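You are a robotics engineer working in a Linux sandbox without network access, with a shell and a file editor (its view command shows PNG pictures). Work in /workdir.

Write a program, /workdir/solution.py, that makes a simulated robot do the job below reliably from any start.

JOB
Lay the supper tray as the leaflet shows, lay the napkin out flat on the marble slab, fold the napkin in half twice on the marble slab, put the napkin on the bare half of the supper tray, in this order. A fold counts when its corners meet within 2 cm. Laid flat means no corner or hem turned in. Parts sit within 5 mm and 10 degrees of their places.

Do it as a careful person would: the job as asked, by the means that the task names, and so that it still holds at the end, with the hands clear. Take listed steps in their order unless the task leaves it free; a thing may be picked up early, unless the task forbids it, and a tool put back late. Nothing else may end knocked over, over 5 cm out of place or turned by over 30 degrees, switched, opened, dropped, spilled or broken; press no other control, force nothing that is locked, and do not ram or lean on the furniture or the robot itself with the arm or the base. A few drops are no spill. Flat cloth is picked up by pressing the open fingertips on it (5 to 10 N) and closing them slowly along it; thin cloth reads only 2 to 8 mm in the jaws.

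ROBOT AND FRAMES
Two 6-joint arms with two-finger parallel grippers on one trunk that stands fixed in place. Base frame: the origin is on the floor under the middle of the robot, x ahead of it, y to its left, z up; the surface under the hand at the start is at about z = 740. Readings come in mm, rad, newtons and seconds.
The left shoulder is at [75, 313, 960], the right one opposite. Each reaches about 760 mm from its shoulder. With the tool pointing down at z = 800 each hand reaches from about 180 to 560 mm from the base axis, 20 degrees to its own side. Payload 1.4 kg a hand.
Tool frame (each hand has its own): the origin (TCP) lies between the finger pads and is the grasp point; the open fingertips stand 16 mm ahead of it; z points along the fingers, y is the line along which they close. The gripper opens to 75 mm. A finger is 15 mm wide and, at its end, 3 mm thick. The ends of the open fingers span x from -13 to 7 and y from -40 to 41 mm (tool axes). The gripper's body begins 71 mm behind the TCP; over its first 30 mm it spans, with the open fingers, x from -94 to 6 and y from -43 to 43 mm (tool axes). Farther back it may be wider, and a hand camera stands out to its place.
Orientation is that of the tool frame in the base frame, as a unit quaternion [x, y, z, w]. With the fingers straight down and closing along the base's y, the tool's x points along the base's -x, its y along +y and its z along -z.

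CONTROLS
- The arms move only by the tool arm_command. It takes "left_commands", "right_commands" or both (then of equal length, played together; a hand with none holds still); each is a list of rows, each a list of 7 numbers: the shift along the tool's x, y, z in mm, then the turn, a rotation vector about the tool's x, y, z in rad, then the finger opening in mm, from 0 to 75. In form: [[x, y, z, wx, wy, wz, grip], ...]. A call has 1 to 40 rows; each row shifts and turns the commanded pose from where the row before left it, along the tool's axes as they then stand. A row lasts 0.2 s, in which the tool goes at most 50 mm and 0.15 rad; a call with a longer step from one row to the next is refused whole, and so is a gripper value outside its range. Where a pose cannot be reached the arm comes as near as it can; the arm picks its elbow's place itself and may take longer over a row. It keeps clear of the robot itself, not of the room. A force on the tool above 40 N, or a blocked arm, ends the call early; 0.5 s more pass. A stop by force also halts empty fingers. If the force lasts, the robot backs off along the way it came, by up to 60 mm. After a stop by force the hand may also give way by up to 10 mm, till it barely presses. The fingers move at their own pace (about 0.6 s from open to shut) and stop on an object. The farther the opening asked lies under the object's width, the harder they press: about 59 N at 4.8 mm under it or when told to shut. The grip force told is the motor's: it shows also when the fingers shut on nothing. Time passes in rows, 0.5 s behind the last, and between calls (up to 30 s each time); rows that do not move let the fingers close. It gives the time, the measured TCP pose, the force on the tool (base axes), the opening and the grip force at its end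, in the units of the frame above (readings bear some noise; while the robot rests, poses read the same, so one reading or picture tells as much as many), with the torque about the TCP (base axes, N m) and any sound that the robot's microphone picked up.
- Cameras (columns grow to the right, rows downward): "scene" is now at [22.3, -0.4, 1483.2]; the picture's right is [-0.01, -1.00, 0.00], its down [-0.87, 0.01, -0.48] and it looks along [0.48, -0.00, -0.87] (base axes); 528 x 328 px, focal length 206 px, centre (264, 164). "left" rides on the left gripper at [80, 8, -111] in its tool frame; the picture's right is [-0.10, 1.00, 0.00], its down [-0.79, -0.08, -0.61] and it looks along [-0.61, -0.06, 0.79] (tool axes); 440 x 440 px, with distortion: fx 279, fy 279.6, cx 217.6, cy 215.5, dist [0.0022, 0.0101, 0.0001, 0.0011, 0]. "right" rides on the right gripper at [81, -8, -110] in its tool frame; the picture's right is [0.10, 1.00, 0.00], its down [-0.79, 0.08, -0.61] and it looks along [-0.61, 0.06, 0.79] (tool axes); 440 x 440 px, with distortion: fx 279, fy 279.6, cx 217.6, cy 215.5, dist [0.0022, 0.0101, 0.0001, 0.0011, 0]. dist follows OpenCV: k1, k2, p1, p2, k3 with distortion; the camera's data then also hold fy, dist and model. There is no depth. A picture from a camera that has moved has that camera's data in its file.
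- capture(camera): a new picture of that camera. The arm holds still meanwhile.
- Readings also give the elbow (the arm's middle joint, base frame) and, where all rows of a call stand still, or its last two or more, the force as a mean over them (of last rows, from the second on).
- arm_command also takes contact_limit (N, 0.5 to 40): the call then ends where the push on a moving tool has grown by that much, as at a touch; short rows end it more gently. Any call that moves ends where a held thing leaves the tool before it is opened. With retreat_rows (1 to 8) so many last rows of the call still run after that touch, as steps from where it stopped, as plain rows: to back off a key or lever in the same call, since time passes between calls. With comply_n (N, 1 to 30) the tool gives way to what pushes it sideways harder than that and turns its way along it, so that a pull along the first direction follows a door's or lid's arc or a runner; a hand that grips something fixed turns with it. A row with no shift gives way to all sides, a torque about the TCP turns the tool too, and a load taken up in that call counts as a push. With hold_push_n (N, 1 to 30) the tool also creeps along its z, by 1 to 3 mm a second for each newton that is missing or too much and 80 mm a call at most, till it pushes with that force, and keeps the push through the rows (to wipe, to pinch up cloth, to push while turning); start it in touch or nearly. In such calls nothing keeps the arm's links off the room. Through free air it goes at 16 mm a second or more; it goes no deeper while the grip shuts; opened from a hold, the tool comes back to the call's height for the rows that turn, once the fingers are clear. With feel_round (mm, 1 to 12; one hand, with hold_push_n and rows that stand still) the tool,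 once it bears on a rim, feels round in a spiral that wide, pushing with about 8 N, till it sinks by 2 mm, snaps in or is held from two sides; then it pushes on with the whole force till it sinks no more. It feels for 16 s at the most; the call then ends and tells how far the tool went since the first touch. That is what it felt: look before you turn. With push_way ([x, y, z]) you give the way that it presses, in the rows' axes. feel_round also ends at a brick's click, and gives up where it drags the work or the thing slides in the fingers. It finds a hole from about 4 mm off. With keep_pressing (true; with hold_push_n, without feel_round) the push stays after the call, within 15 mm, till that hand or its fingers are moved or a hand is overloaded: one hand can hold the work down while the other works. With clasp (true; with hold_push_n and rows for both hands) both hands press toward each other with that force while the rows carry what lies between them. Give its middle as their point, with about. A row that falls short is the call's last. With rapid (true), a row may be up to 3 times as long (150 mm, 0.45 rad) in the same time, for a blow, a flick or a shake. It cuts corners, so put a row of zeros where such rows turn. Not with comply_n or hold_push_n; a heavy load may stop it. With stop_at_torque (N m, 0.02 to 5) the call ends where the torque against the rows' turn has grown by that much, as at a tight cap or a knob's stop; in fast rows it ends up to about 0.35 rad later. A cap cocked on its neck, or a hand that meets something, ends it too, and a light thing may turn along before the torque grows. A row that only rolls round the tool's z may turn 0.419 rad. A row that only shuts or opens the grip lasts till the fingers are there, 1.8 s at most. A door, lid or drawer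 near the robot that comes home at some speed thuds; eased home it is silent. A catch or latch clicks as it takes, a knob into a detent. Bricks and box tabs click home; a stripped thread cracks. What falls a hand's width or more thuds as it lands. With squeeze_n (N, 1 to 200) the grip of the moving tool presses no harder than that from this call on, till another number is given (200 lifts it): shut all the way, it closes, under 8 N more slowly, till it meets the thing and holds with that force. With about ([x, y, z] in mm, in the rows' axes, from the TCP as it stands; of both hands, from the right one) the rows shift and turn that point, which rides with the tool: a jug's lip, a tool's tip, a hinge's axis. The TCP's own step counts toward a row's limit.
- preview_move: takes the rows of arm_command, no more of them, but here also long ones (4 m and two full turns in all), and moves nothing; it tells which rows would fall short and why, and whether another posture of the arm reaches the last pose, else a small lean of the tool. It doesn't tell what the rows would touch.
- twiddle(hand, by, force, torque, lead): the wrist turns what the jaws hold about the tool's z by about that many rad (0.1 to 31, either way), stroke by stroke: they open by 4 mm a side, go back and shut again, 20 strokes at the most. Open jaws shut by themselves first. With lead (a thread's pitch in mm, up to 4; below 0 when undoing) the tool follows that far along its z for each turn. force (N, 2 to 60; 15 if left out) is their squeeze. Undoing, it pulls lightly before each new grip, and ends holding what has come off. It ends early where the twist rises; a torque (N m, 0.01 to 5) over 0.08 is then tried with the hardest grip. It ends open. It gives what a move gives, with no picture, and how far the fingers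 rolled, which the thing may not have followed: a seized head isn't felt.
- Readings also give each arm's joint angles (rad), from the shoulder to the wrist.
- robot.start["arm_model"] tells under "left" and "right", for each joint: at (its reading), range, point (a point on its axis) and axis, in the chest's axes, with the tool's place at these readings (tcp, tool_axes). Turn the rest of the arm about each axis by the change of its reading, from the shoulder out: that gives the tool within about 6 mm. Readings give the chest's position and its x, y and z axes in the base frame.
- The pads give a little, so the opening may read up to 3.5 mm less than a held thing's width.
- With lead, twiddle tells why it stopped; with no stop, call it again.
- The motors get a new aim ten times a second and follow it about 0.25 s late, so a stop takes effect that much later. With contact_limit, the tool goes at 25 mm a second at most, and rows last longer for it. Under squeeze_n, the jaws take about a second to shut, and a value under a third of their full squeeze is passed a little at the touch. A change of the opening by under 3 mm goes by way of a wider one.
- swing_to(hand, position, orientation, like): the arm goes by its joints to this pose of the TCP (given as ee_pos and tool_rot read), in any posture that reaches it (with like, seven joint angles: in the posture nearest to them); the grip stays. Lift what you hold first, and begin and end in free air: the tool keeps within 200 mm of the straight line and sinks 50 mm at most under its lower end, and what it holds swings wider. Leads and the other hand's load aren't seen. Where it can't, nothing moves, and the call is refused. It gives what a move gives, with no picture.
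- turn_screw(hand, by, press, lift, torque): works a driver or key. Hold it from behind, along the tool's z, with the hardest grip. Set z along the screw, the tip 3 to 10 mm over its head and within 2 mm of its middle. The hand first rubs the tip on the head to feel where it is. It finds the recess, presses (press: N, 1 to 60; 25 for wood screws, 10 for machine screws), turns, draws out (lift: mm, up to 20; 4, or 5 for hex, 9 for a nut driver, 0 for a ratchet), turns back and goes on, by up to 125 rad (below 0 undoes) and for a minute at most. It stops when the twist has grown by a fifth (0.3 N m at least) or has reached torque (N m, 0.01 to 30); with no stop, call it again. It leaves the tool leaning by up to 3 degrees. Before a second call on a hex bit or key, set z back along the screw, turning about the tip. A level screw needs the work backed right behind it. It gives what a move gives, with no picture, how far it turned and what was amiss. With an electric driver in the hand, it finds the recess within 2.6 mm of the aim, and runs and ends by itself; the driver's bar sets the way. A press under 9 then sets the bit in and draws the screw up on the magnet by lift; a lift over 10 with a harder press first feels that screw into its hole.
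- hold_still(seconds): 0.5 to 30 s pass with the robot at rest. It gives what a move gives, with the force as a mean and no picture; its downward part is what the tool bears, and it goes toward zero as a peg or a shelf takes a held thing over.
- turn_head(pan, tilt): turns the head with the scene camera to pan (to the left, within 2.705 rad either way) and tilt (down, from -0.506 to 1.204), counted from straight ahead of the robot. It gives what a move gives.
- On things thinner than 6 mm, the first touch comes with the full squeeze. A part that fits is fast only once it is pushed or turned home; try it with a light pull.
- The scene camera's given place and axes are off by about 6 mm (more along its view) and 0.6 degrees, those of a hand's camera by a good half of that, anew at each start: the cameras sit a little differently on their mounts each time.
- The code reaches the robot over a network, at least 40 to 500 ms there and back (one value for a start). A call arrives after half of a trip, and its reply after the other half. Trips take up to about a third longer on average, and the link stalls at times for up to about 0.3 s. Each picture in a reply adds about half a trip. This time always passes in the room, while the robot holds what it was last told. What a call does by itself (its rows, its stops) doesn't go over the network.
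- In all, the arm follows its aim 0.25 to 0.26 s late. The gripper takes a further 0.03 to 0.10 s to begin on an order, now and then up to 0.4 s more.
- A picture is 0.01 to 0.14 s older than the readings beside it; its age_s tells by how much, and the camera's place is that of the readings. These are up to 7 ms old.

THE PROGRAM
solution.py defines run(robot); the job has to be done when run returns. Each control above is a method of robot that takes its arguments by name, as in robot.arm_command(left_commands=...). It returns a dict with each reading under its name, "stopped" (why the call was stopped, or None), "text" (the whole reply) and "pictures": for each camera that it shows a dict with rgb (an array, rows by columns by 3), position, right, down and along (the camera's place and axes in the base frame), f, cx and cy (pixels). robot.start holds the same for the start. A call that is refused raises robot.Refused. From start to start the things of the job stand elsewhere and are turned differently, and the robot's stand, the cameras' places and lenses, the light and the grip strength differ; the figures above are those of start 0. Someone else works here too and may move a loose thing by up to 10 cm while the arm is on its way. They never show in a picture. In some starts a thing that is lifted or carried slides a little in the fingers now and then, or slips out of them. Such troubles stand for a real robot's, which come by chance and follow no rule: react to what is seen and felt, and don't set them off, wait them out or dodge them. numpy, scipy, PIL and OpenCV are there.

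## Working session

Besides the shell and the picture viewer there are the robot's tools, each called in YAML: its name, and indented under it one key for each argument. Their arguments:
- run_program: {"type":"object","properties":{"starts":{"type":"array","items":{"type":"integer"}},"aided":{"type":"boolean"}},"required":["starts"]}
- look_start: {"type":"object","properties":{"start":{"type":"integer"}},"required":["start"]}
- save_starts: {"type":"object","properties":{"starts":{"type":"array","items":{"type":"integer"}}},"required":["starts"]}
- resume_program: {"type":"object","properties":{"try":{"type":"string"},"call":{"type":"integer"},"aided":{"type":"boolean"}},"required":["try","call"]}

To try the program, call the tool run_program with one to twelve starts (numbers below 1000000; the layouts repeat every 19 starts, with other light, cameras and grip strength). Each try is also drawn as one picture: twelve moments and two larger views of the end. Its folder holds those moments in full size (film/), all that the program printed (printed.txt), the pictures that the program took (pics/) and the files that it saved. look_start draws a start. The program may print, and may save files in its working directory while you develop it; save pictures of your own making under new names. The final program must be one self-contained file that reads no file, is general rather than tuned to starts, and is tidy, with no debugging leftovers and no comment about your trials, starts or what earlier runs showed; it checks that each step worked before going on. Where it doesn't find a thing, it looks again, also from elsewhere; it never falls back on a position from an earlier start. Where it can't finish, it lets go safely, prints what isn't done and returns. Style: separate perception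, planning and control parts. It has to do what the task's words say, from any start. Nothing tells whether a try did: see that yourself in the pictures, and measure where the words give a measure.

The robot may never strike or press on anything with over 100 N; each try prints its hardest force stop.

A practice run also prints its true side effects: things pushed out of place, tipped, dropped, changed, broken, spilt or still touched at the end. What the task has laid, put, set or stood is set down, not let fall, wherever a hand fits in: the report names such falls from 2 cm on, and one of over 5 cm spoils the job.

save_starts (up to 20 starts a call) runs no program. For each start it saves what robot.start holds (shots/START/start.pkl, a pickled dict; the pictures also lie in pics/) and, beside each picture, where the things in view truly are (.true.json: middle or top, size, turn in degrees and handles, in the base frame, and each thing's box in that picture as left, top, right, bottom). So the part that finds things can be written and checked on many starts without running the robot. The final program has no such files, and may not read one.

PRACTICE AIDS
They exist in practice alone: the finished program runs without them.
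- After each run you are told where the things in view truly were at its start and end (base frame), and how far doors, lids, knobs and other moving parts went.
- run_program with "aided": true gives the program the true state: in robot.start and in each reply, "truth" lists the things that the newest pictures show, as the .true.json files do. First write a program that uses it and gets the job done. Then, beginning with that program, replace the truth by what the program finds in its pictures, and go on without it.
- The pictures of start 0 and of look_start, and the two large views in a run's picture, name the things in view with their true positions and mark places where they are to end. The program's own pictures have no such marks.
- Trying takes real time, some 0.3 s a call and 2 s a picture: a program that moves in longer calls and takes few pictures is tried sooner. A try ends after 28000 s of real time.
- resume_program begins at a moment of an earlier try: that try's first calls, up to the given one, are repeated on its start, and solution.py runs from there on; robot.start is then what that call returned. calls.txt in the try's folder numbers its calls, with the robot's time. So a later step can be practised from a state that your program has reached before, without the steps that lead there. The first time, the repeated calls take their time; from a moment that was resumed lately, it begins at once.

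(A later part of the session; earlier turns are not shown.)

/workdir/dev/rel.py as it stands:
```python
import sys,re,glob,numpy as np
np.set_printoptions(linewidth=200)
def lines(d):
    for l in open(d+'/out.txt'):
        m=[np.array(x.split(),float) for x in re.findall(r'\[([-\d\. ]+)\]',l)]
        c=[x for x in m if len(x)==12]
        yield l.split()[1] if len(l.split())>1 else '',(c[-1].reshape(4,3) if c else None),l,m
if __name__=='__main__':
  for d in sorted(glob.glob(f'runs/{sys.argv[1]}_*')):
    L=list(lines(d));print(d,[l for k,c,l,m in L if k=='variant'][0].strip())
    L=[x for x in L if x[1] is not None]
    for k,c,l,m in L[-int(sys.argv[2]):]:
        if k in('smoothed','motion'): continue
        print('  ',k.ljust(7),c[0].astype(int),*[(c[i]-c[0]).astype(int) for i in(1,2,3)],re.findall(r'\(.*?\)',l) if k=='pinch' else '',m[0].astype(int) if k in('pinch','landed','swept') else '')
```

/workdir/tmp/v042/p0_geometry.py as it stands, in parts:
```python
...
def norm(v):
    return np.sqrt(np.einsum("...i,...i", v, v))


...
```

View /workdir/tmp/a.png

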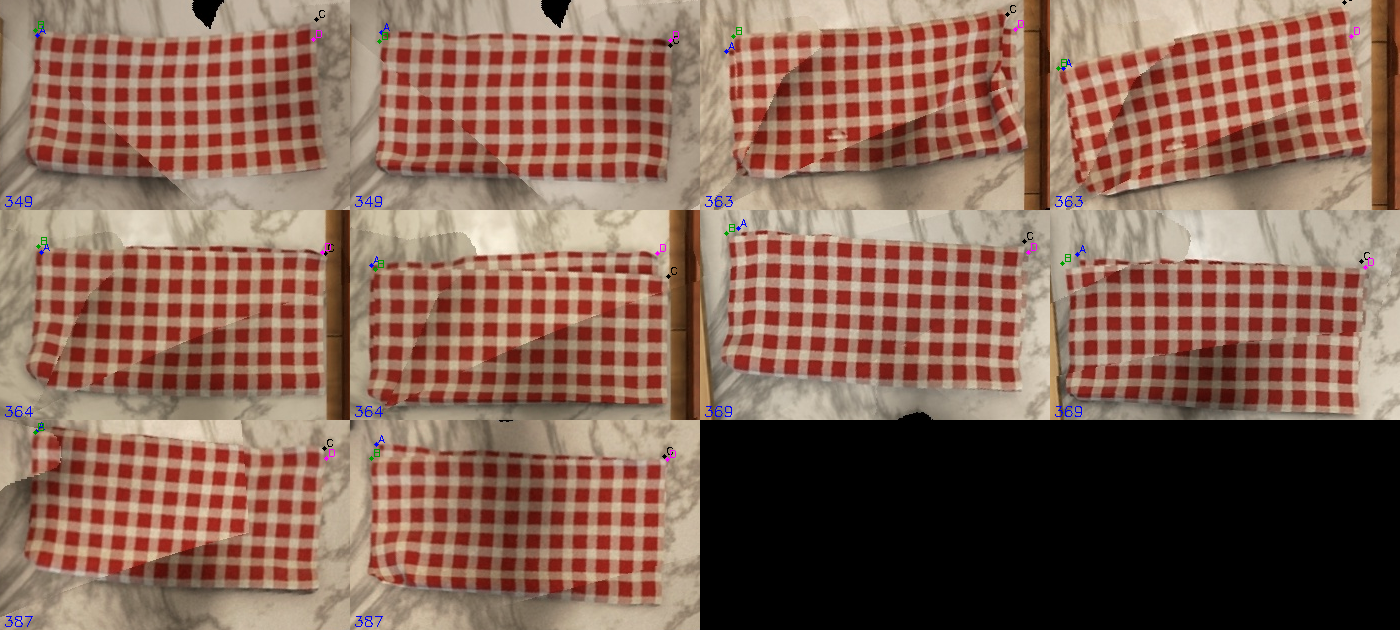

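```bash
cd /workdir
cat dev/x_shuf.py; for r in 045 046; do cut -c1-150 runs/${r}_start255/out.txt | grep -v LOOK | head -50; done
```

```text
def shuffle(W,point,inward,outer,inner,d,force=8,dip=1.5,slide=.5):
    H=W.hands;o=inner-outer-3;c=cors()
    track=np.array([[0,0,dip/o,o],[-d*slide,0,dip/o,o-d]])
    H.rub([H.left],H.plan_touches([H.left],[(point+(outer+inner)/2*inward+1.5*UP,inward,None)],track,6),force)
    P('shut',outer,inner,d,'f',force,'dip',dip,'slide',slide,H.left.opening,H.left.miss(),(cors()-c)[:,:2].ravel())
    H.glide([H.left],[15*UP,55*UP],8);plog('shuffled',(cors()-c)[:,:2].ravel())
def drag(W,point,way_,d,force):
    H=W.hands;c=cors()
    H.rub([H.left],H.plan_touches([H.left],[(point+1.5*UP,way_,None)],np.array([[0,0,0,8],[d,0,0,8]]),6),force)
    P(H.left.miss());H.glide([H.left],[15*UP,55*UP],8);plog('dragged',d,force,(cors()-c)[:,:2].ravel())
def run(robot):
    H,W=setup(robot,'044_start255');plog('begin')
    i=np.array([0,-1.,0])
    def pe(): return np.array([cors()[3,0]-35,cors()[0,1]+1,740]),cors()[0,1]-cors()[3,1]
    p,e=pe();shuffle(W,p,i,e-16,e+9,13,8,0)
    p,e=pe();shuffle(W,p,i,e-7,e+7,-13,8,0)
    p,e=pe();shuffle(W,p,i,e-16,e+9,13,8,0,1)
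    p,e=pe();drag(W,p+(e+20)*i,i,15,2)
    p,e=pe();drag(W,p+(e+20)*i,-i,15,6)
    p,e=pe();shuffle(W,p,i,max(e-22,5),e+12,20,4,0,.8)
0 begin [455 268   2 460 255   1 463 262   1 469 229   1] 0.28 775.0
5 [428.6 268.9 740. ] [ 0. -1.  0.]
10 shut 22 47 13 9.0 [429 236   2] [456 264   0 460 252   2 465 261   2 470 235   4] 0.28 774.0
12 shuffled [456 267   3 460 255   1 464 262   1 470 233   2] 0.28 774.0
17 shut 18.0 43.0 13 8.0 [429 242   2] [455 264   0 460 253   2 464 262   2 470 239   3] 0.27 774.0
18 shuffled [455 267   2 460 254   1 464 262   1 470 238   2] 0.28 774.0
23 shut 13.0 38.0 10 10.6 [429 245   2] [456 264   0 460 253   2 466 260   2 470 243   5] 0.27 774.0
24 shuffled [456 267   2 460 254   1 465 262   1 469 242   3] 0.27 774.0
0 begin [455 268   2 460 255   1 463 262   1 469 229   1] 0.28 775.0
5 shut 23.0 48.0 13 f 8 dip 0 slide 0.5 9.0 [-0.4 -5.7  0.5] [-1.  4. -1.  5. -2.  7. -5.  8.]
6 shuffled [-2.  6. -2.  7. -2.  8.  3. 13.] [453 274   1 458 262   1 461 270   1 472 242   1] 0.28 773.0
11 shut 25.0 39.0 -13 f 8 dip 0 slide 0.5 23.7 [-1.1  8.8  0.9] [ 0. -2.  0. -2.  1. -3.  0. -3.]
12 shuffled [ 2. -6.  1. -6.  2. -7.  0. -9.] [455 268   2 459 256   1 463 263   1 472 233   1] 0.28 773.0
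17 shut 19.0 44.0 13 f 8 dip 0 slide 1 9.3 [-0.3 -8.2  0.5] [-4.  7. -3.  9. -5. 12. -6. 11.]
18 shuffled [-4.  9. -3. 11. -4. 12. -1. 14.] [451 277   3 456 267   2 459 275   1 471 247   1] 0.27 773.0
22 [-1.9  5.1  0.5]
23 dragged 15 2 [  2. -10.   1. -11.   1. -11.   0. -13.] [453 267   2 457 256   1 460 264   1 471 234   1] 0.27 772.0
28 [ 0.2 -8.9  0.8]
29 dragged 15 6 [-2.  6. -2.  6.  0.  6. -1.  6.] [451 273   2 455 262   1 460 270   1 470 240   1] 0.27 773.0
32 shut 11.0 45.0 20 f 4 dip 0 slide 0.8 14.1 [-0.9 -7.7  0.2] [ 0.  5.  0.  4.  0.  5. -2. 14.]
33 shuffled [-1.  7.  1.  7.  0.  8. -2. 18.] [450 280   2 456 269   1 460 278   1 468 258   3] 0.26 772.0
```

```bash
cd /workdir; cat > dev/t_fan.py <<'E'
import sys,glob,re,numpy as np
sys.path.insert(0,'/workdir/dev')
from rel import lines
def fan(c,mid):
    r=c[:,:2].mean(0)-mid;r/=np.linalg.norm(r);t=(c[:,:2]-c[0,:2])@[-r[1],r[0]];q=(c[:,:2]-c[0,:2])@r
    return [t[1],t[3]-t[2],(t[2]+t[3]-t[1])/2,q[1],q[2],q[3],np.linalg.norm(c[:,None]-c,axis=2).max()]
R=[]
for n in sys.argv[1:]:
  for d in sorted(glob.glob(f'/workdir/runs/{n}_*')):
    I=None;e={}
    for k,c,l,m in lines(d):
        if c is not None: C=c
        if k=='STAGE' and 'flat' in l and I is None: I=np.argsort(np.arctan2(*(C-C.mean(0))[:,1::-1].T)%(2*np.pi));continue
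        if I is None: continue
        c=C[I]
        if k=='LOOK' and 'fold2' not in e: e['prev']=e.get('last');e['last']=c
        if k=='pinch' and 'fold2' not in e: e['p']=float(re.findall(r'\((.*?),',l)[0])
        if k=='STAGE': e.setdefault(l.split()[2],c)
    if 'ironed' not in e: continue
    c=e['prev'];y=(c[0]-c[3])[:2];y/=np.linalg.norm(y);x=np.array([y[1],-y[0]]);mid=lambda c:c[:,:2].mean(0)-70*(x+y)
    a=[(c[1]-c[0])[:2]@(y-x)/2**.5,(c[2]-c[3])[:2]@(x+y)/2**.5]
    R.append((d[14:17]+d[23:],a+[e['p']*10]+fan(e['fold2'],mid(e['fold2']))+fan(e['ironed'],mid(e['ironed']))+(fan(e['tray'],mid(e['tray'])) if 'tray' in e and 'even2' not in e else [np.nan]*7)))
print('        tB  tCD  op |fold2 tB tDC  m  qB qC qD max| ironed | tray')
for nm,a in sorted(R,key=lambda r:r[1][1]): print(nm.ljust(6),''.join(f'{v:4.0f}'+' |'*(i in(2,9,16)) for i,v in enumerate(a)).replace('nan','   '))
E
python3 dev/t_fan.py 041 042 043 044 047 048
```

```text
        tB  tCD  op |fold2 tB tDC  m  qB qC qD max| ironed | tray
043192   41-278  80 |  -1 -16   4-196   3  -5 200 |  -7 -14   8-197   3  -5 201 |-104 -16  58-154  -8  -4 188
042125  -29 -73  18 | -21 -51  -3   3-197 -19 204 | -18 -29   4  12-184   2 198 |                            
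048387   -1 -25  22 |  -3 -29 -28 -14 -15 -11  45 |  -3 -36 -25 -13  -9 -10  45 |                            
043160   -2 -24  25 |  -3 -15  -2  -3 -23 -10  32 |  -4 -21   2  -2  -8  -7  21 |  -3 -15  -1  -3  -5  -7  15
048364   10 -24  23 |  11 -36 -21 -12 -12 -10  44 |  10 -38 -21 -11 -12  -8  45 |                            
048369    5 -21  28 |   3 -27  21  -8 -25 -19  46 |   2 -29  20  -8 -24 -10  45 |                            
047330    9  -9  23 |   9 -26  -3  -7  -9 -18  27 |   8 -27  -4  -7  -9 -12  28 |                            
048350    1  -8  24 |   1 -22   1  -1  -8 -13  24 |   0 -21  -6   0   3   2  24 |                            
047331    7  -8  24 |   6 -21   4 -10 -13 -12  25 |   7 -23   4 -11 -10  -8  24 |                            
047311   -4  -7  23 |  -7  -3 -14   1 -11  -8  27 |  -8 -13 -15   1  -4  -5  30 |                            
043198    4  -7  22 |  -3   1 -10  -5 -40 -33  54 |  -3 -26  24  -4   7   5  40 |  -3 -30  23  -5   5   1  41
042132    7  -6  25 |   9  -3   2  -7  -8  -7  20 |   7  -2   3  -7  -2  -2  11 |   8  -9  -3  -6  -7 -18  19
047293    2  -4  22 |   2 -30 -12   0   0 -41  51 |   2 -26 -13   1   3 -13  31 |                            
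047325    1  -4  20 |  -0 -28  -9   1  -1 -33  43 |   1 -28 -11   1   2 -22  37 |                            
044255   -7  -3  19 | -12 -28 -16  -5  -2 -18  40 | -13 -28 -18  -5   2 -16  41 | -13 -31 -18  -5  -5 -25  47
042123  -13  -3  22 | -16  -7  -7   1  10 -93 104 | -15  -5  -5  -0  10-103 113 | -16 -17 -16  -3   2-108 113
047288   -7  -2  22 | -14  -5 -15   2 -91 -80  98 | -14 -14 -13   3 -34 -20  51 |                            
044231    2  -1  27 |   0  -3   8   4   2 -11  17 |   0  -5   7   4   3   1  10 |   2  -9   1   3  -3  -5   9
042115   15   1  20 |  15 -12  -5  -6   3   0  20 |  16 -16  -8  -6   3   4  25 |  14 -12 -11  -6   3   2  25
042126    4   3  35 |   4  -4   3   0   1   0   7 |   4  -4   2   0   2   3   6 |   2 -12  -4  -1  -0  -5  13
047287  -14   4  22 | -13 -17   3  -5 -11 -24  41 | -11  -2   2  -4  -8 -14  26 |                            
043155    3   6  25 |  -2  -0  -7  -4 -27 -31  45 |  -2 -19  14  -2  12  10  29 |  -2 -19  12  -2   2   6  28
044216   13   6  22 |  10 -22   6  -7 -12 -17  25 |   9 -25   6  -7  -7 -13  25 |   9 -31   5  -9 -13 -15  31
042114   21   6  23 |  19 -45 -25  -7   5 -63  89 |  20 -11 -32  -8  -5 -76  87 |  15 -28 -38 -12  -9 -81  97
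044254   12   6  31 |   9  -2   0   5   4   1  10 |   9  -2   0   5   6   3  10 |   9  -3  -2   3   3   2   9
042119    6   6  23 |   5   6   2   2   4  -5  15 |   5   4  -1   0   7  -1  11 |   3  -5  -8  -2   5  -8  14
044274   -1   7  38 |  -1  -1   4   2   1 -10  16 |  -1  -0   4   2   2  -3   8 |   2  -5   2   1  -1  -9  11
044230   15   7  25 |  13   3   4   1   4  -6  16 |  13  -0  -2   2   8   0  13 |  11   0  -5  -1   1  -3  11
043197   -6   7  27 |  -6   7  -1   4  14  -4  20 |  -6   5  -1   4  17   8  19 |  -5   2  -5   4  16   8  19
044236   17   8  31 |  17  -3  14  -5  -7 -15  28 |  18  -1  13  -4  -5  -9  24 |  17  -6  10  -9 -11 -15  24
044211   11   9  27 |   8  -0  -1  -4  -0 -26  27 |  10  -1  -6  -5   1 -26  28 |   8  -5  -7  -5   4 -13  18
048345    9   9  22 |   8   3   5   1   1  -8  14 |   7  -1   2   2   2  -1   7 |                            
043159   -4   9  35 |  -6  -4  -1   4   4  -4  19 |  -6  -6   1   4   8   2  13 |  -4  -7  -3   3   6   0  15
044235   11   9  38 |  10   9  13   0  -1 -21  34 |   9  -3   9   1   2  -6  22 |   7  -2   5   0   2  -5  20
044273    4  10  30 |   5   8   2   3  -1 -13  23 |   5   5   1   4   2  -4  11 |   6 -10  -7   1  -1 -13  22
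047306   -6  11  29 |  -6  -1   5   3  -0  -6  15 |  -6  -3   6   3   2  -4  11 |                            
044217   -4  12  29 |  -4   9  -1   2  -7 -13  24 |  -3   2   1   1  -1  -5  11 |  -3  -2  -4   2  -1  -7  11
042129   15  12  23 |  15 -13   2  -0  -2 -17  23 |  14 -15  -0  -1   3 -11  21 |  13 -16  -2  -2   0  -9  19
048344    8  14  22 |   7  -9   7   2 -16 -18  24 |   8  -5  -1   1  -1  -4   9 |                            
047326  -19  14  22 | -16   4 -16  10 -42 -71  84 | -15  -1  -1   9   9   0  20 |                            
047292   -7  15  24 |  -9 -12  20   8   9 -20  45 |  -9 -11  23   8  10   4  33 |                            
042130   16  16  19 |  13  -4  17   1 -13 -26  36 |  13  -4  13   0  -8 -15  23 |  13  -9  11   1  -6 -14  23
048382    5  16  24 |   5  16   8   7   4  -3  18 |   5   7   4   6   5   4  11 |                            
048388    6  17  32 |   6   3   7  -2  -2 -14  21 |   4   6   8  -3  -2  -6  14 |                            
042118    7  20  31 |   6  14  11   7   6 -10  27 |   6  11  11   7   7  -1  23 |   5   7   6   5   5  -2  16
043178   15  25  22 |  13   8  -0   9   8 -14  26 |  13   7  -3   9  10  -6  19 |  12   2  -7  -2   7 -11  21
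048383  -17  29  24 | -15  17  -4  17  21   5  32 | -14   2  -4  16  31  21  33 |                            
048363   21  29  24 |  19   4  -7  -3  -1 -33  40 |  17  -1  -7  -3   5  -3  17 |                            
048349    6  31  21 |   5 -11  26  -9  -3 -69  73 |   4  13  16  -9 -13 -35  43 |                            
043173   23  32  19 |  23  21 -11   3  -9 -19  37 |  24  16 -13   4  -7 -15  37 |  23  15 -20  -1 -12 -19  41
047312    1  34  23 |   1  24  -3   3  -1 -18  35 |  -0  17  -4   2   4 -12  25 |                            
042120   11  35  26 |  12  28  -4   0  -1 -24  41 |  14  35  -7   1   2  -8  38 |  14  25 -10   1   7  -9  32
043174   15  43  22 |  16  25  -1  11   7 -16  34 |  16  25  -1  11   8  -9  30 |  17  22  -4   5   3 -19  31
```

```bash
cd /workdir; ls dev; wc -l dev/p*.py; cat b.sh; cat dev/x_full.py dev/x_cloth.py
```

```text
ba.py
bundle.py
cache.py
devlog.py
ed.py
f1.py
fake.py
fake2.py
fit.py
fit2.py
fl.py
g.sh
kin0.py
lag.py
land.py
lays.py
lg.py
ov.py
oz.py
p0_geometry.py
p1_views.py
p2_things.py
p3_napkin.py
p4_planning.py
p5_a_itemplan.py
p5_clothplan.py
p6_control.py
p7_hands.py
p8_items.py
p9_cloth.py
p9z_job.py
pv.py
pz.py
reg.py
reg2.py
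rel.py
resid.py
sets.py
st.py
stiff.py
stops.py
sv.py
t_drag.py
t_even.py
t_fan.py
t_find.py
t_gap.py
t_hang.py
t_hold.py
t_items.py
t_mot.py
t_mot2.py
t_plan.py
t_plan2.py
t_prof.py
t_seat.py
t_st.py
t_table.py
t_top.py
t_top2.py
t_top3.py
t_tr.py
t_tray.py
t_tray2.py
t_ver.py
t_ver2.py
vw.py
wp.py
wq.py
x_base.py
x_cal.py
x_close.py
x_cloth.py
x_clothlib.py
x_f2.py
x_full.py
x_hang.py
x_items.py
x_lib2.py
x_meas.py
x_pin.py
x_prev.py
x_shuf.py
   284 dev/p0_geometry.py
   271 dev/p1_views.py
   325 dev/p2_things.py
   214 dev/p3_napkin.py
   127 dev/p4_planning.py
    89 dev/p5_a_itemplan.py
   110 dev/p5_clothplan.py
   178 dev/p6_control.py
   178 dev/p7_hands.py
   242 dev/p8_items.py
   311 dev/p9_cloth.py
    57 dev/p9z_job.py
    14 dev/pv.py
    21 dev/pz.py
  2421 total
cd /workdir/dev; cat p[0-9]*.py x_base.py "$@" devlog.py > ../solution.py; python3 -m py_compile ../solution.py; date
rm -rf /workdir/tmp/lock*

n=ticket()
NapkinWork.V=dict(fence=n%2,z2=(25,31)[n//2%2])
before(TrayWork,'lay_all',lambda s:P('variant',n))

def run(robot):
    H,W=setup(robot);P('variant',n);W.lay_flat();W.fold_twice();W.put_on(W.tray);quiet(H)
```

```bash
cd /workdir; cat dev/p9_cloth.py
```

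```text
# ======================================================================================
# The job: the napkin
# ======================================================================================

STUB = 30.0             # this much of a pinched hem stands between the fingers
TAUT = 9.0              # each hand is told to go this much farther than a held hem lets it


class NapkinWork:
    """Corners are counted anticlockwise from the near right one."""

    def __init__(self, hands, table, tray):
        self.hands, self.slab, self.tray = hands, table.slab.middle, tray
        self.turned, self.mishaps = False, 0
        board_edge = table.board.middle[1] - np.abs(table.board.axes[1]) @ table.board.half
        left = min(self.slab[1] + 15, board_edge - 160, 285)
        self.middle = at_height([max(402, self.slab[0] - 42), max(left, self.slab[1] - 45)], TABLE_Z)

    def look(self, middle=None, half=(165, 165)):
        """Looks where the napkin should be; if it isn't all there, looks again where it is seen."""
        hands, middle = self.hands, self.middle if middle is None else middle
        for _ in range(2):
            hands.park(hands.right)
            points = middle + np.array(combinations(*np.outer(half, np.linspace(-1, 1, 7)), [0])).T
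            views = hands.look_at(hands.left, points, 130 + 1.45 * max(half), 0)
            self.views = views  #D
            try:
                self.napkin = Napkin(views, middle, self.tray.box())
                if self.napkin.all_seen:
                    break
            except Trouble:
                middle = at_height(self.slab - [0, 110, 0], TABLE_Z)
                self.napkin = Napkin(hands.look_over(middle - [220, 380, 0], middle + [220, 380, 0]), middle, self.tray.box(), 420)
            P('AGAIN', self.napkin.middle - middle)  #D
            middle = at_height(self.napkin.middle, middle[2])
        return self.napkin

    def plan_hems(self, takes, laters, bite=28.0, dip=0.5):
        """Pinches for the left hand or for both. A take is a corner, its neighbour, and the distance from the corner.

        The inner finger comes down a bite from the hem; after a mishap the pinch is varied."""
        bite, dip, further = np.array([bite, dip, 0]) + [(0, 0, 0), (0, 0, 4), (4, -1, 8), (-3, 1.5, 0)][self.mishaps % 4]
        hems = [self.napkin.hem_point(corner, toward, distance + further) for corner, toward, distance in takes]
        wishes = [(point + (bite / 2 - 6) * inward, inward, later) for (point, inward), later in zip(hems, laters)]
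        return self.hands.plan_touches(self.hands.both[:len(takes)], wishes, pinch_track(bite + 12, bite / 2 - 1, dip))

    def lay_down(self, arm):
        hands, closing = self.hands, way(heading(arm.axes()[:, 1]))
        outward = closing * np.sign(closing @ (arm.tips() - self.napkin.middle))
        if arm.tips()[2] > TABLE_Z + 60:
            outward = unit([-1, 0.7 if arm is hands.left else -0.7, 0])
            hands.park(hands.other(arm))
            hands.carry([arm], [[(self.middle + d * outward + z * UP, arm.axes())] for d, z in ((-60, 240), (130, 12))], 20)
        hands.let_go([arm], outward)

    def put_down(self):
        """After a mishap: a hand that still holds cloth lays it down, and both hands rise."""
        for arm in sorted(self.hands.both, key=Arm.holds):
            if arm.holds():
                with suppress(Trouble):
                    self.lay_down(arm)
            if arm.holds() or arm.tips()[2] < TABLE_Z + 65:
                arm.set_grip([15, 30, 45])
                with suppress(Trouble):
                    self.hands.shift([arm], 55 * UP, 12)

    def draw_out(self):
        """Pulls the crumpled napkin by its far left part, so that two corners lie apart and within reach."""
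        hands, arms, napkin = self.hands, [self.hands.left], self.napkin
        inward = unit(napkin.middle - napkin.corners[2])
        point = napkin.corners[2] + 30 * inward
        hands.pinch(arms, hands.plan_touches(arms, [(point, inward, None)], pinch_track(50, 1, 0), 1))
        pull = self.middle + [70, 112, 0] - point
        hands.glide(arms, [0.1 * pull + 20 * UP, 0.95 * pull + 20 * UP, pull], 15)
        hands.glide(arms, [30 * UP, 80 * UP], 10, [15, 30, 45])

    def plan_spread(self, first, second, insets):
        chord = wrap(heading(self.napkin.corners[first] - self.napkin.corners[second]) - np.pi / 2)
        takes = [(first, second, insets[0]), (second, first, insets[1])]
        inwards = np.array([heading(self.napkin.hem_point(*take)[1]) for take in takes])
        turns = -chord - wrap(inwards - chord, np.pi)
        laters = [(self.middle + [-120, y, 0], angle, 0) for y, angle in zip((110, -110), inwards + turns)]
        return self.plan_hems(takes, laters), turns, NAPKIN_SIDE - sum(insets)

    def spread(self):
        """Lifts the napkin by two corners, lets it hang with a taut hem and lays it down toward the robot."""
        hands, arms, middle = self.hands, self.hands.both, self.middle
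        plan, turns, width = self.choose_spread()
        starts, held = hands.pinch(arms, plan)
        between, centre = starts[0] - starts[1], starts.mean(0)
        chord, half = wrap(heading(between) - np.pi / 2), norm(between) / 2 + 4

        def station(point, share=1.0):
            across = half * way((1 - share) * chord + np.pi / 2)
            return [(point + side * across, about(UP, share * turned) @ axes) for side, turned, axes in zip((1, -1), turns, held)]

        above, hang = at_height(centre + 70 * unit(self.napkin.middle - centre), 880), middle + [80, 0, 300]
        hands.carry(arms, [station(above, 0), station(at_height((above + middle) / 2, 980), 0.4),
                           station(middle + [20, 0, 290], 0.8), station(hang)], 25)
        while (arms[1].miss() - arms[0].miss())[1] / 2 < TAUT - 2 and half < width / 2 + TAUT:
            half = min(half + 8, width / 2 + TAUT)
            hands.carry(arms, [station(hang)], 6)
        path = [(168, 295), (166, 266), (105, 242), (22, 158), (-58, 78), (-122, 10)]
        hands.carry(arms, [station(middle + [x, 0, z]) for x, z in path], 15)
        hands.let_go(arms, way(np.pi), length=37)
        self.turned = self.napkin.area > 0.6 * NAPKIN_SIDE ** 2

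    def turn_hem_out(self):
        """Both hands scoop the near hem outward, where it has fallen back over the cloth."""
        hems = [self.napkin.hem_point(*take) for take in ((3, 0, 40), (0, 3, 40))]
        depths = np.clip((NAPKIN_SIDE - self.napkin.sides()[[2, 0]]) / 2 + 24, 36, 50)
        self.hands.smooth(self.hands.both, [(point + depth * inward, -inward) for (point, inward), depth in zip(hems, depths)], SCOOP)

    def stroke(self, point, outward, track=STROKE):
        """Strokes with the nearer hand, or with the other if that one can't."""
        for arm in sorted(self.hands.both, key=lambda arm: norm(point - arm.model.kin.base)):
            try:
                self.hands.park(self.hands.other(arm))
                return self.hands.smooth([arm], [(point, outward)], track)
            except Trouble as trouble:
                P("TROUBLE stroke", trouble)  #D
                self.put_down()

    def iron_corner(self, corner, dent):
        (point, first), (_, second) = [self.napkin.hem_point(corner, (corner + side) % 4, 0) for side in (1, -1)]
        inward = unit(first + second)
        self.stroke(point + max(48, 1.6 * dent + 12) * inward, -inward)

    def iron_corners(self):
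        for corner, dent in enumerate(self.napkin.dents()[0]):
            if dent > 12:
                self.iron_corner(corner, dent)

    def lay_flat(self, steps=()):
        steps, self.turned = list(steps), False
        for _ in range(14):
            napkin = self.look()
            right, far, left, near = napkin.sides() / NAPKIN_SIDE
            if self.turned and napkin.is_spread() and steps[-2:] != [self.iron_corners] * 2:
                if napkin.dents()[0].max() < (20 if steps[-1] == self.iron_corners else 12):
                    return
                steps.append(self.iron_corners)
            elif self.mishaps and norm(napkin.middle - self.middle) > 70 / self.mishaps and steps[-1] != self.centre:
                steps.append(self.centre)
            elif not steps or napkin.area < 0.6 * NAPKIN_SIDE ** 2 and steps[-3:] == [self.spread] * 3:
                steps.append(self.draw_out)
            elif min(far, near) > 0.92 and 0.76 < min(right, left) < 0.93 and steps[-2:] != [self.turn_hem_out] * 2:
                steps.append(self.turn_hem_out)
            else:
                steps.append(self.spread)
            P("STEP", steps[-1].__name__)  #D
            self.attempt(steps[-1])
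        raise Trouble("the napkin doesn't lie flat")

    def slide(self, shift):
        """Presses both fingertips on the napkin's leading side and draws it along."""
        napkin, ahead = self.napkin, unit(shift)
        point = napkin.middle + 0.55 * min(((napkin.hull - napkin.middle) @ ahead).max(), 160) * ahead
        P('SLIDE', shift)  #D
        self.hands.smooth([self.hands.left], [(point, ahead)], np.array([[0, 0, 0, 50], [norm(shift), 0, 0, 50]]))

    def centre(self):
        self.slide(self.middle - self.napkin.middle)

    def attempt(self, step):
        try:
            step()
            self.mishaps = 0
        except Trouble as trouble:
            P("TROUBLE", trouble, [a.stopped for a in self.hands.both])  #D
            self.mishaps += 1
            self.put_down()
        return not self.mishaps

    def choose_spread(self):
        napkin = self.napkin
        crumpled = napkin.area < 0.6 * NAPKIN_SIDE ** 2
        for first, second in [(3, 0), (1, 0), (0, 1)] if crumpled else [(1, 0), (0, 1), (3, 0)]:
            try:
                return self.plan_spread(first, second, (32, 12) if crumpled else (12, 12))
            except Trouble:
                continue
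        raise Trouble("no two corners are within reach")

    def fold(self, arms, takes, lift, drag, bite, dip, stubs, aside, height, lean):
        """Takes an edge over to the opposite one, and follows that one if it slides meanwhile."""
        hands, napkin = self.hands, self.napkin
        goals, inwards = np.swapaxes([napkin.hem_point((2 * a - b) % 4, (a + 2) % 4, distance) for a, b, distance in takes], 0, 1)
        ahead = -unit(inwards.sum(0))
        across, sides = np.cross(UP, ahead), np.linspace(1, -1, len(arms))[:, None] * (len(arms) - 1)
        laters = [(goal - (drag + 20) * ahead + 20 * UP, heading(ahead), 2) for goal in goals]
        starts, held = hands.pinch(arms, self.plan_hems(takes, laters, bite, dip))
        if max(arm.opening for arm in arms) > 5.5:
            raise Trouble("the cloth is wedged between the fingertips")
        if len(arms) == 1 and arms[0].opening < 1.85 and self.mishaps < 2:
            raise Trouble("the fingers hold one layer only")
        held = [about(UP, wrap(heading(ahead) - heading(axes[:, 1]), np.pi)) @ axes for axes in held]

        def go(ends, forward, *path, step=10):
            hands.carry(arms, [[(end + d * forward + z * UP, about(np.cross(UP, forward), share * lean) @ axes)
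                                for end, axes in zip(ends, held)] for d, z, share in path], step)

        def follow(views, known):
            return [napkin.motion([view], ahead, *motion) for view, motion in zip(views, known)]

        def landing():
            ends = np.array([spin @ goal + shift for goal, (spin, shift) in zip(goals, motions)])
            leftward = unit(ends[0] - ends[-1] + motions[0][0] @ across)
            forward = np.cross(leftward, UP)
            return ends.mean(0) + (sides * half + aside) * leftward - np.outer(stubs, forward), forward

        go(starts + TAUT * sides * across, ahead, *lift)
        views = [arm.look() for arm in arms]
        motions = follow(views, [napkin.motion(views, ahead, np.eye(3), -drag * ahead, 7.5 + drag / 2.4)] * len(arms))
        watched(napkin, motions, goals, arms)  #D
        if len(arms) == 1 and napkin.still_lies(views[0], takes[0][0]):
            go(starts, ahead, (30, 50, 0), (0, 11, 0))
            hands.let_go(arms, -ahead, 10)
            raise Trouble("a layer of the napkin stayed behind")
        half = norm(arms[0].tips() + arms[0].miss() - arms[-1].tips() - arms[-1].miss()) / 2 + 2
        free = NAPKIN_SIDE / 2 - STUB
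        go(*landing(), (4 - free, free - 6, 0.2), (-0.55 * free, 0.78 * free, 0.55), (-0.27 * free, 0.43 * free, 0.9))
        motions = follow([arm.look() for arm in arms], motions)
        watched(napkin, motions, goals, arms)  #D
        ends, forward = landing()
        go(ends, forward, (-10, height + 10, 1), (-3, height, 1), (0, height, 1), step=5)
        for arm in arms:
            arm.settle(1.5, 3)
        hands.let_slip(arms, forward)
        return ends + np.outer(stubs, forward), forward

    def even_up(self, times, level=TABLE_Z, allowed=6):
        """Works the top layer outward wherever it stays short of the lower ones at the corners."""
        places = [(2, 1), (2, 3), (1, 2), (1, 0)][:4 // times]
        for _ in range(3):
            P('GAPS', np.round([self.napkin.shortfall(*place, self.flat, times)[0] for place in places]))  #D
            gap, point, inward = max((self.napkin.shortfall(*place, self.flat, times) for place in places), key=lambda found: found[0])
            if not allowed < gap < 45:
                break
            point = at_height(point, level + 1)
            plog('even', round(gap), np.round(inward[:2]))  #D
            if self.V['fence'] and gap < 14:  #D
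                self.stroke(point + (gap / 2 + 1) * inward, -inward, np.array([[0, 0, -.05, gap + 11], [gap / 2 + 4, 0, -.05, 3]]))  #D
            else:  #D
                self.stroke(point + (gap + 11.5 - min(gap, 18) / 2) * inward, -inward, shuffle_track(min(gap, 18)))
            self.look(at_height(self.napkin.middle, level), (95, 25 + 140 / times))
        P('STAGE even%d' % (times + (level > TABLE_Z)))  #D

    def fold_away(self):
        """The first fold: both hands take the near hem to the far one."""
        hands, self.flat = self.hands, self.napkin.weave
        lacking = at_height([258, self.tray.pose[0][1] + 148, 0] - self.napkin.frame()[[0, 3]].min(0), 0)
        if lacking.max() > 18:
            self.slide(np.maximum(lacking, 0))
            self.look()
        hems, forward = self.fold(hands.both, [(3, 0, 19), (0, 3, 24)], lift=[(0, 25, 0), (0, 80, 0), (0, 160, 0), (15, 124, 0)],
                                  drag=92, bite=29, dip=0.5, stubs=(19, 35), aside=4, height=17, lean=0)
        self.attempt(lambda: hands.smooth(hands.both, [(hem - 60 * forward + UP, forward) for hem in hems]))
        self.look(hems.mean(0) - 70 * forward, (95, 165))
        P('STAGE fold1')  #D

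    def fold_leftward(self):
        """The second fold: the left hand takes both layers of the right edge to the left one."""
        self.even_up(1)
        (hem,), forward = self.fold([self.hands.left], [(0, 1, 76)], lift=[(0, 25, 0), (30, 62, 0), (80, 85, 0)],
                                    drag=9, bite=33, dip=2, stubs=(35,), aside=-2, height=25, lean=1.1)
        napkin = self.look(hem - 70 * forward, (95, 95))
        P('STAGE fold2')  #D
        point, inward = napkin.hem_point(2, 3, 25)
        outward = unit(0.6 * np.cross(UP, inward) - inward)
        for distance in (115, 55) if napkin.evenness(2, 65, 85) < 0.27 else (60,):
            self.stroke(point - distance * outward + 2 * UP, outward)
        self.look(napkin.middle + 15 * outward, (95, 95))
        P('STAGE ironed', self.napkin.is_folded(2))  #D

    def move_to_tray(self):
        """Takes the folded napkin by its closed corner and draws it over the tray's rim."""
        hands, arms, frame, bare = self.hands, [self.hands.left], self.napkin.frame(), self.tray.point([-56, 11, 0])
        inward, ahead = unit(frame[2] - frame[0]), way(-0.75 * np.pi)
        wish = frame[0] + 13 * inward, inward, (bare, heading(-ahead), 0)
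        (start,), (held,) = hands.pinch(arms, hands.plan_touches(arms, [wish], pinch_track(48, 24, 2), 10))
        held = about(UP, wrap(heading(-ahead) - heading(inward))) @ held
        goal = at_height(bare + 73 * ahead, TABLE_Z)
        path = [start + [0, -20, 40], goal - 55 * ahead + [0, 140, 46], goal - 55 * ahead + 46 * UP, goal + 20 * UP]
        hands.carry(arms, [[(point, held)] for point in path if point[1] < start[1] or point is path[-1]], 12)
        hands.let_go(arms, ahead, 19, 30)

    def fold_twice(self):
        for _ in range(10):
            if self.napkin.is_folded(2):
                return self.even_up(2)
            step = self.fold_leftward if self.napkin.is_folded(1) else self.fold_away if self.napkin.is_spread() else None
            if not step and self.napkin.area < 0.6 * NAPKIN_SIDE ** 2:  #D
                raise Trouble("NOT FOLDED")  #D
            if not step:
                self.lay_flat([self.fold_away])
            elif not self.attempt(step):
                self.look(self.napkin.middle)
        raise Trouble("the napkin's corners don't meet")

    def put_on(self, tray):
        self.tray, bare = tray, tray.point([-64, 0, TRAY_FLOOR])
        for _ in range(4):
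            moved = self.attempt(self.move_to_tray)
            napkin = self.look(bare if moved else self.napkin.middle, (95, 95))
            P('STAGE tray', napkin.middle - bare, napkin.sides())  #D
            if np.abs(napkin.middle - bare)[:2].max() < 30:
                return self.even_up(2, bare[2])
        raise Trouble("the napkin isn't on the tray's bare half")
```

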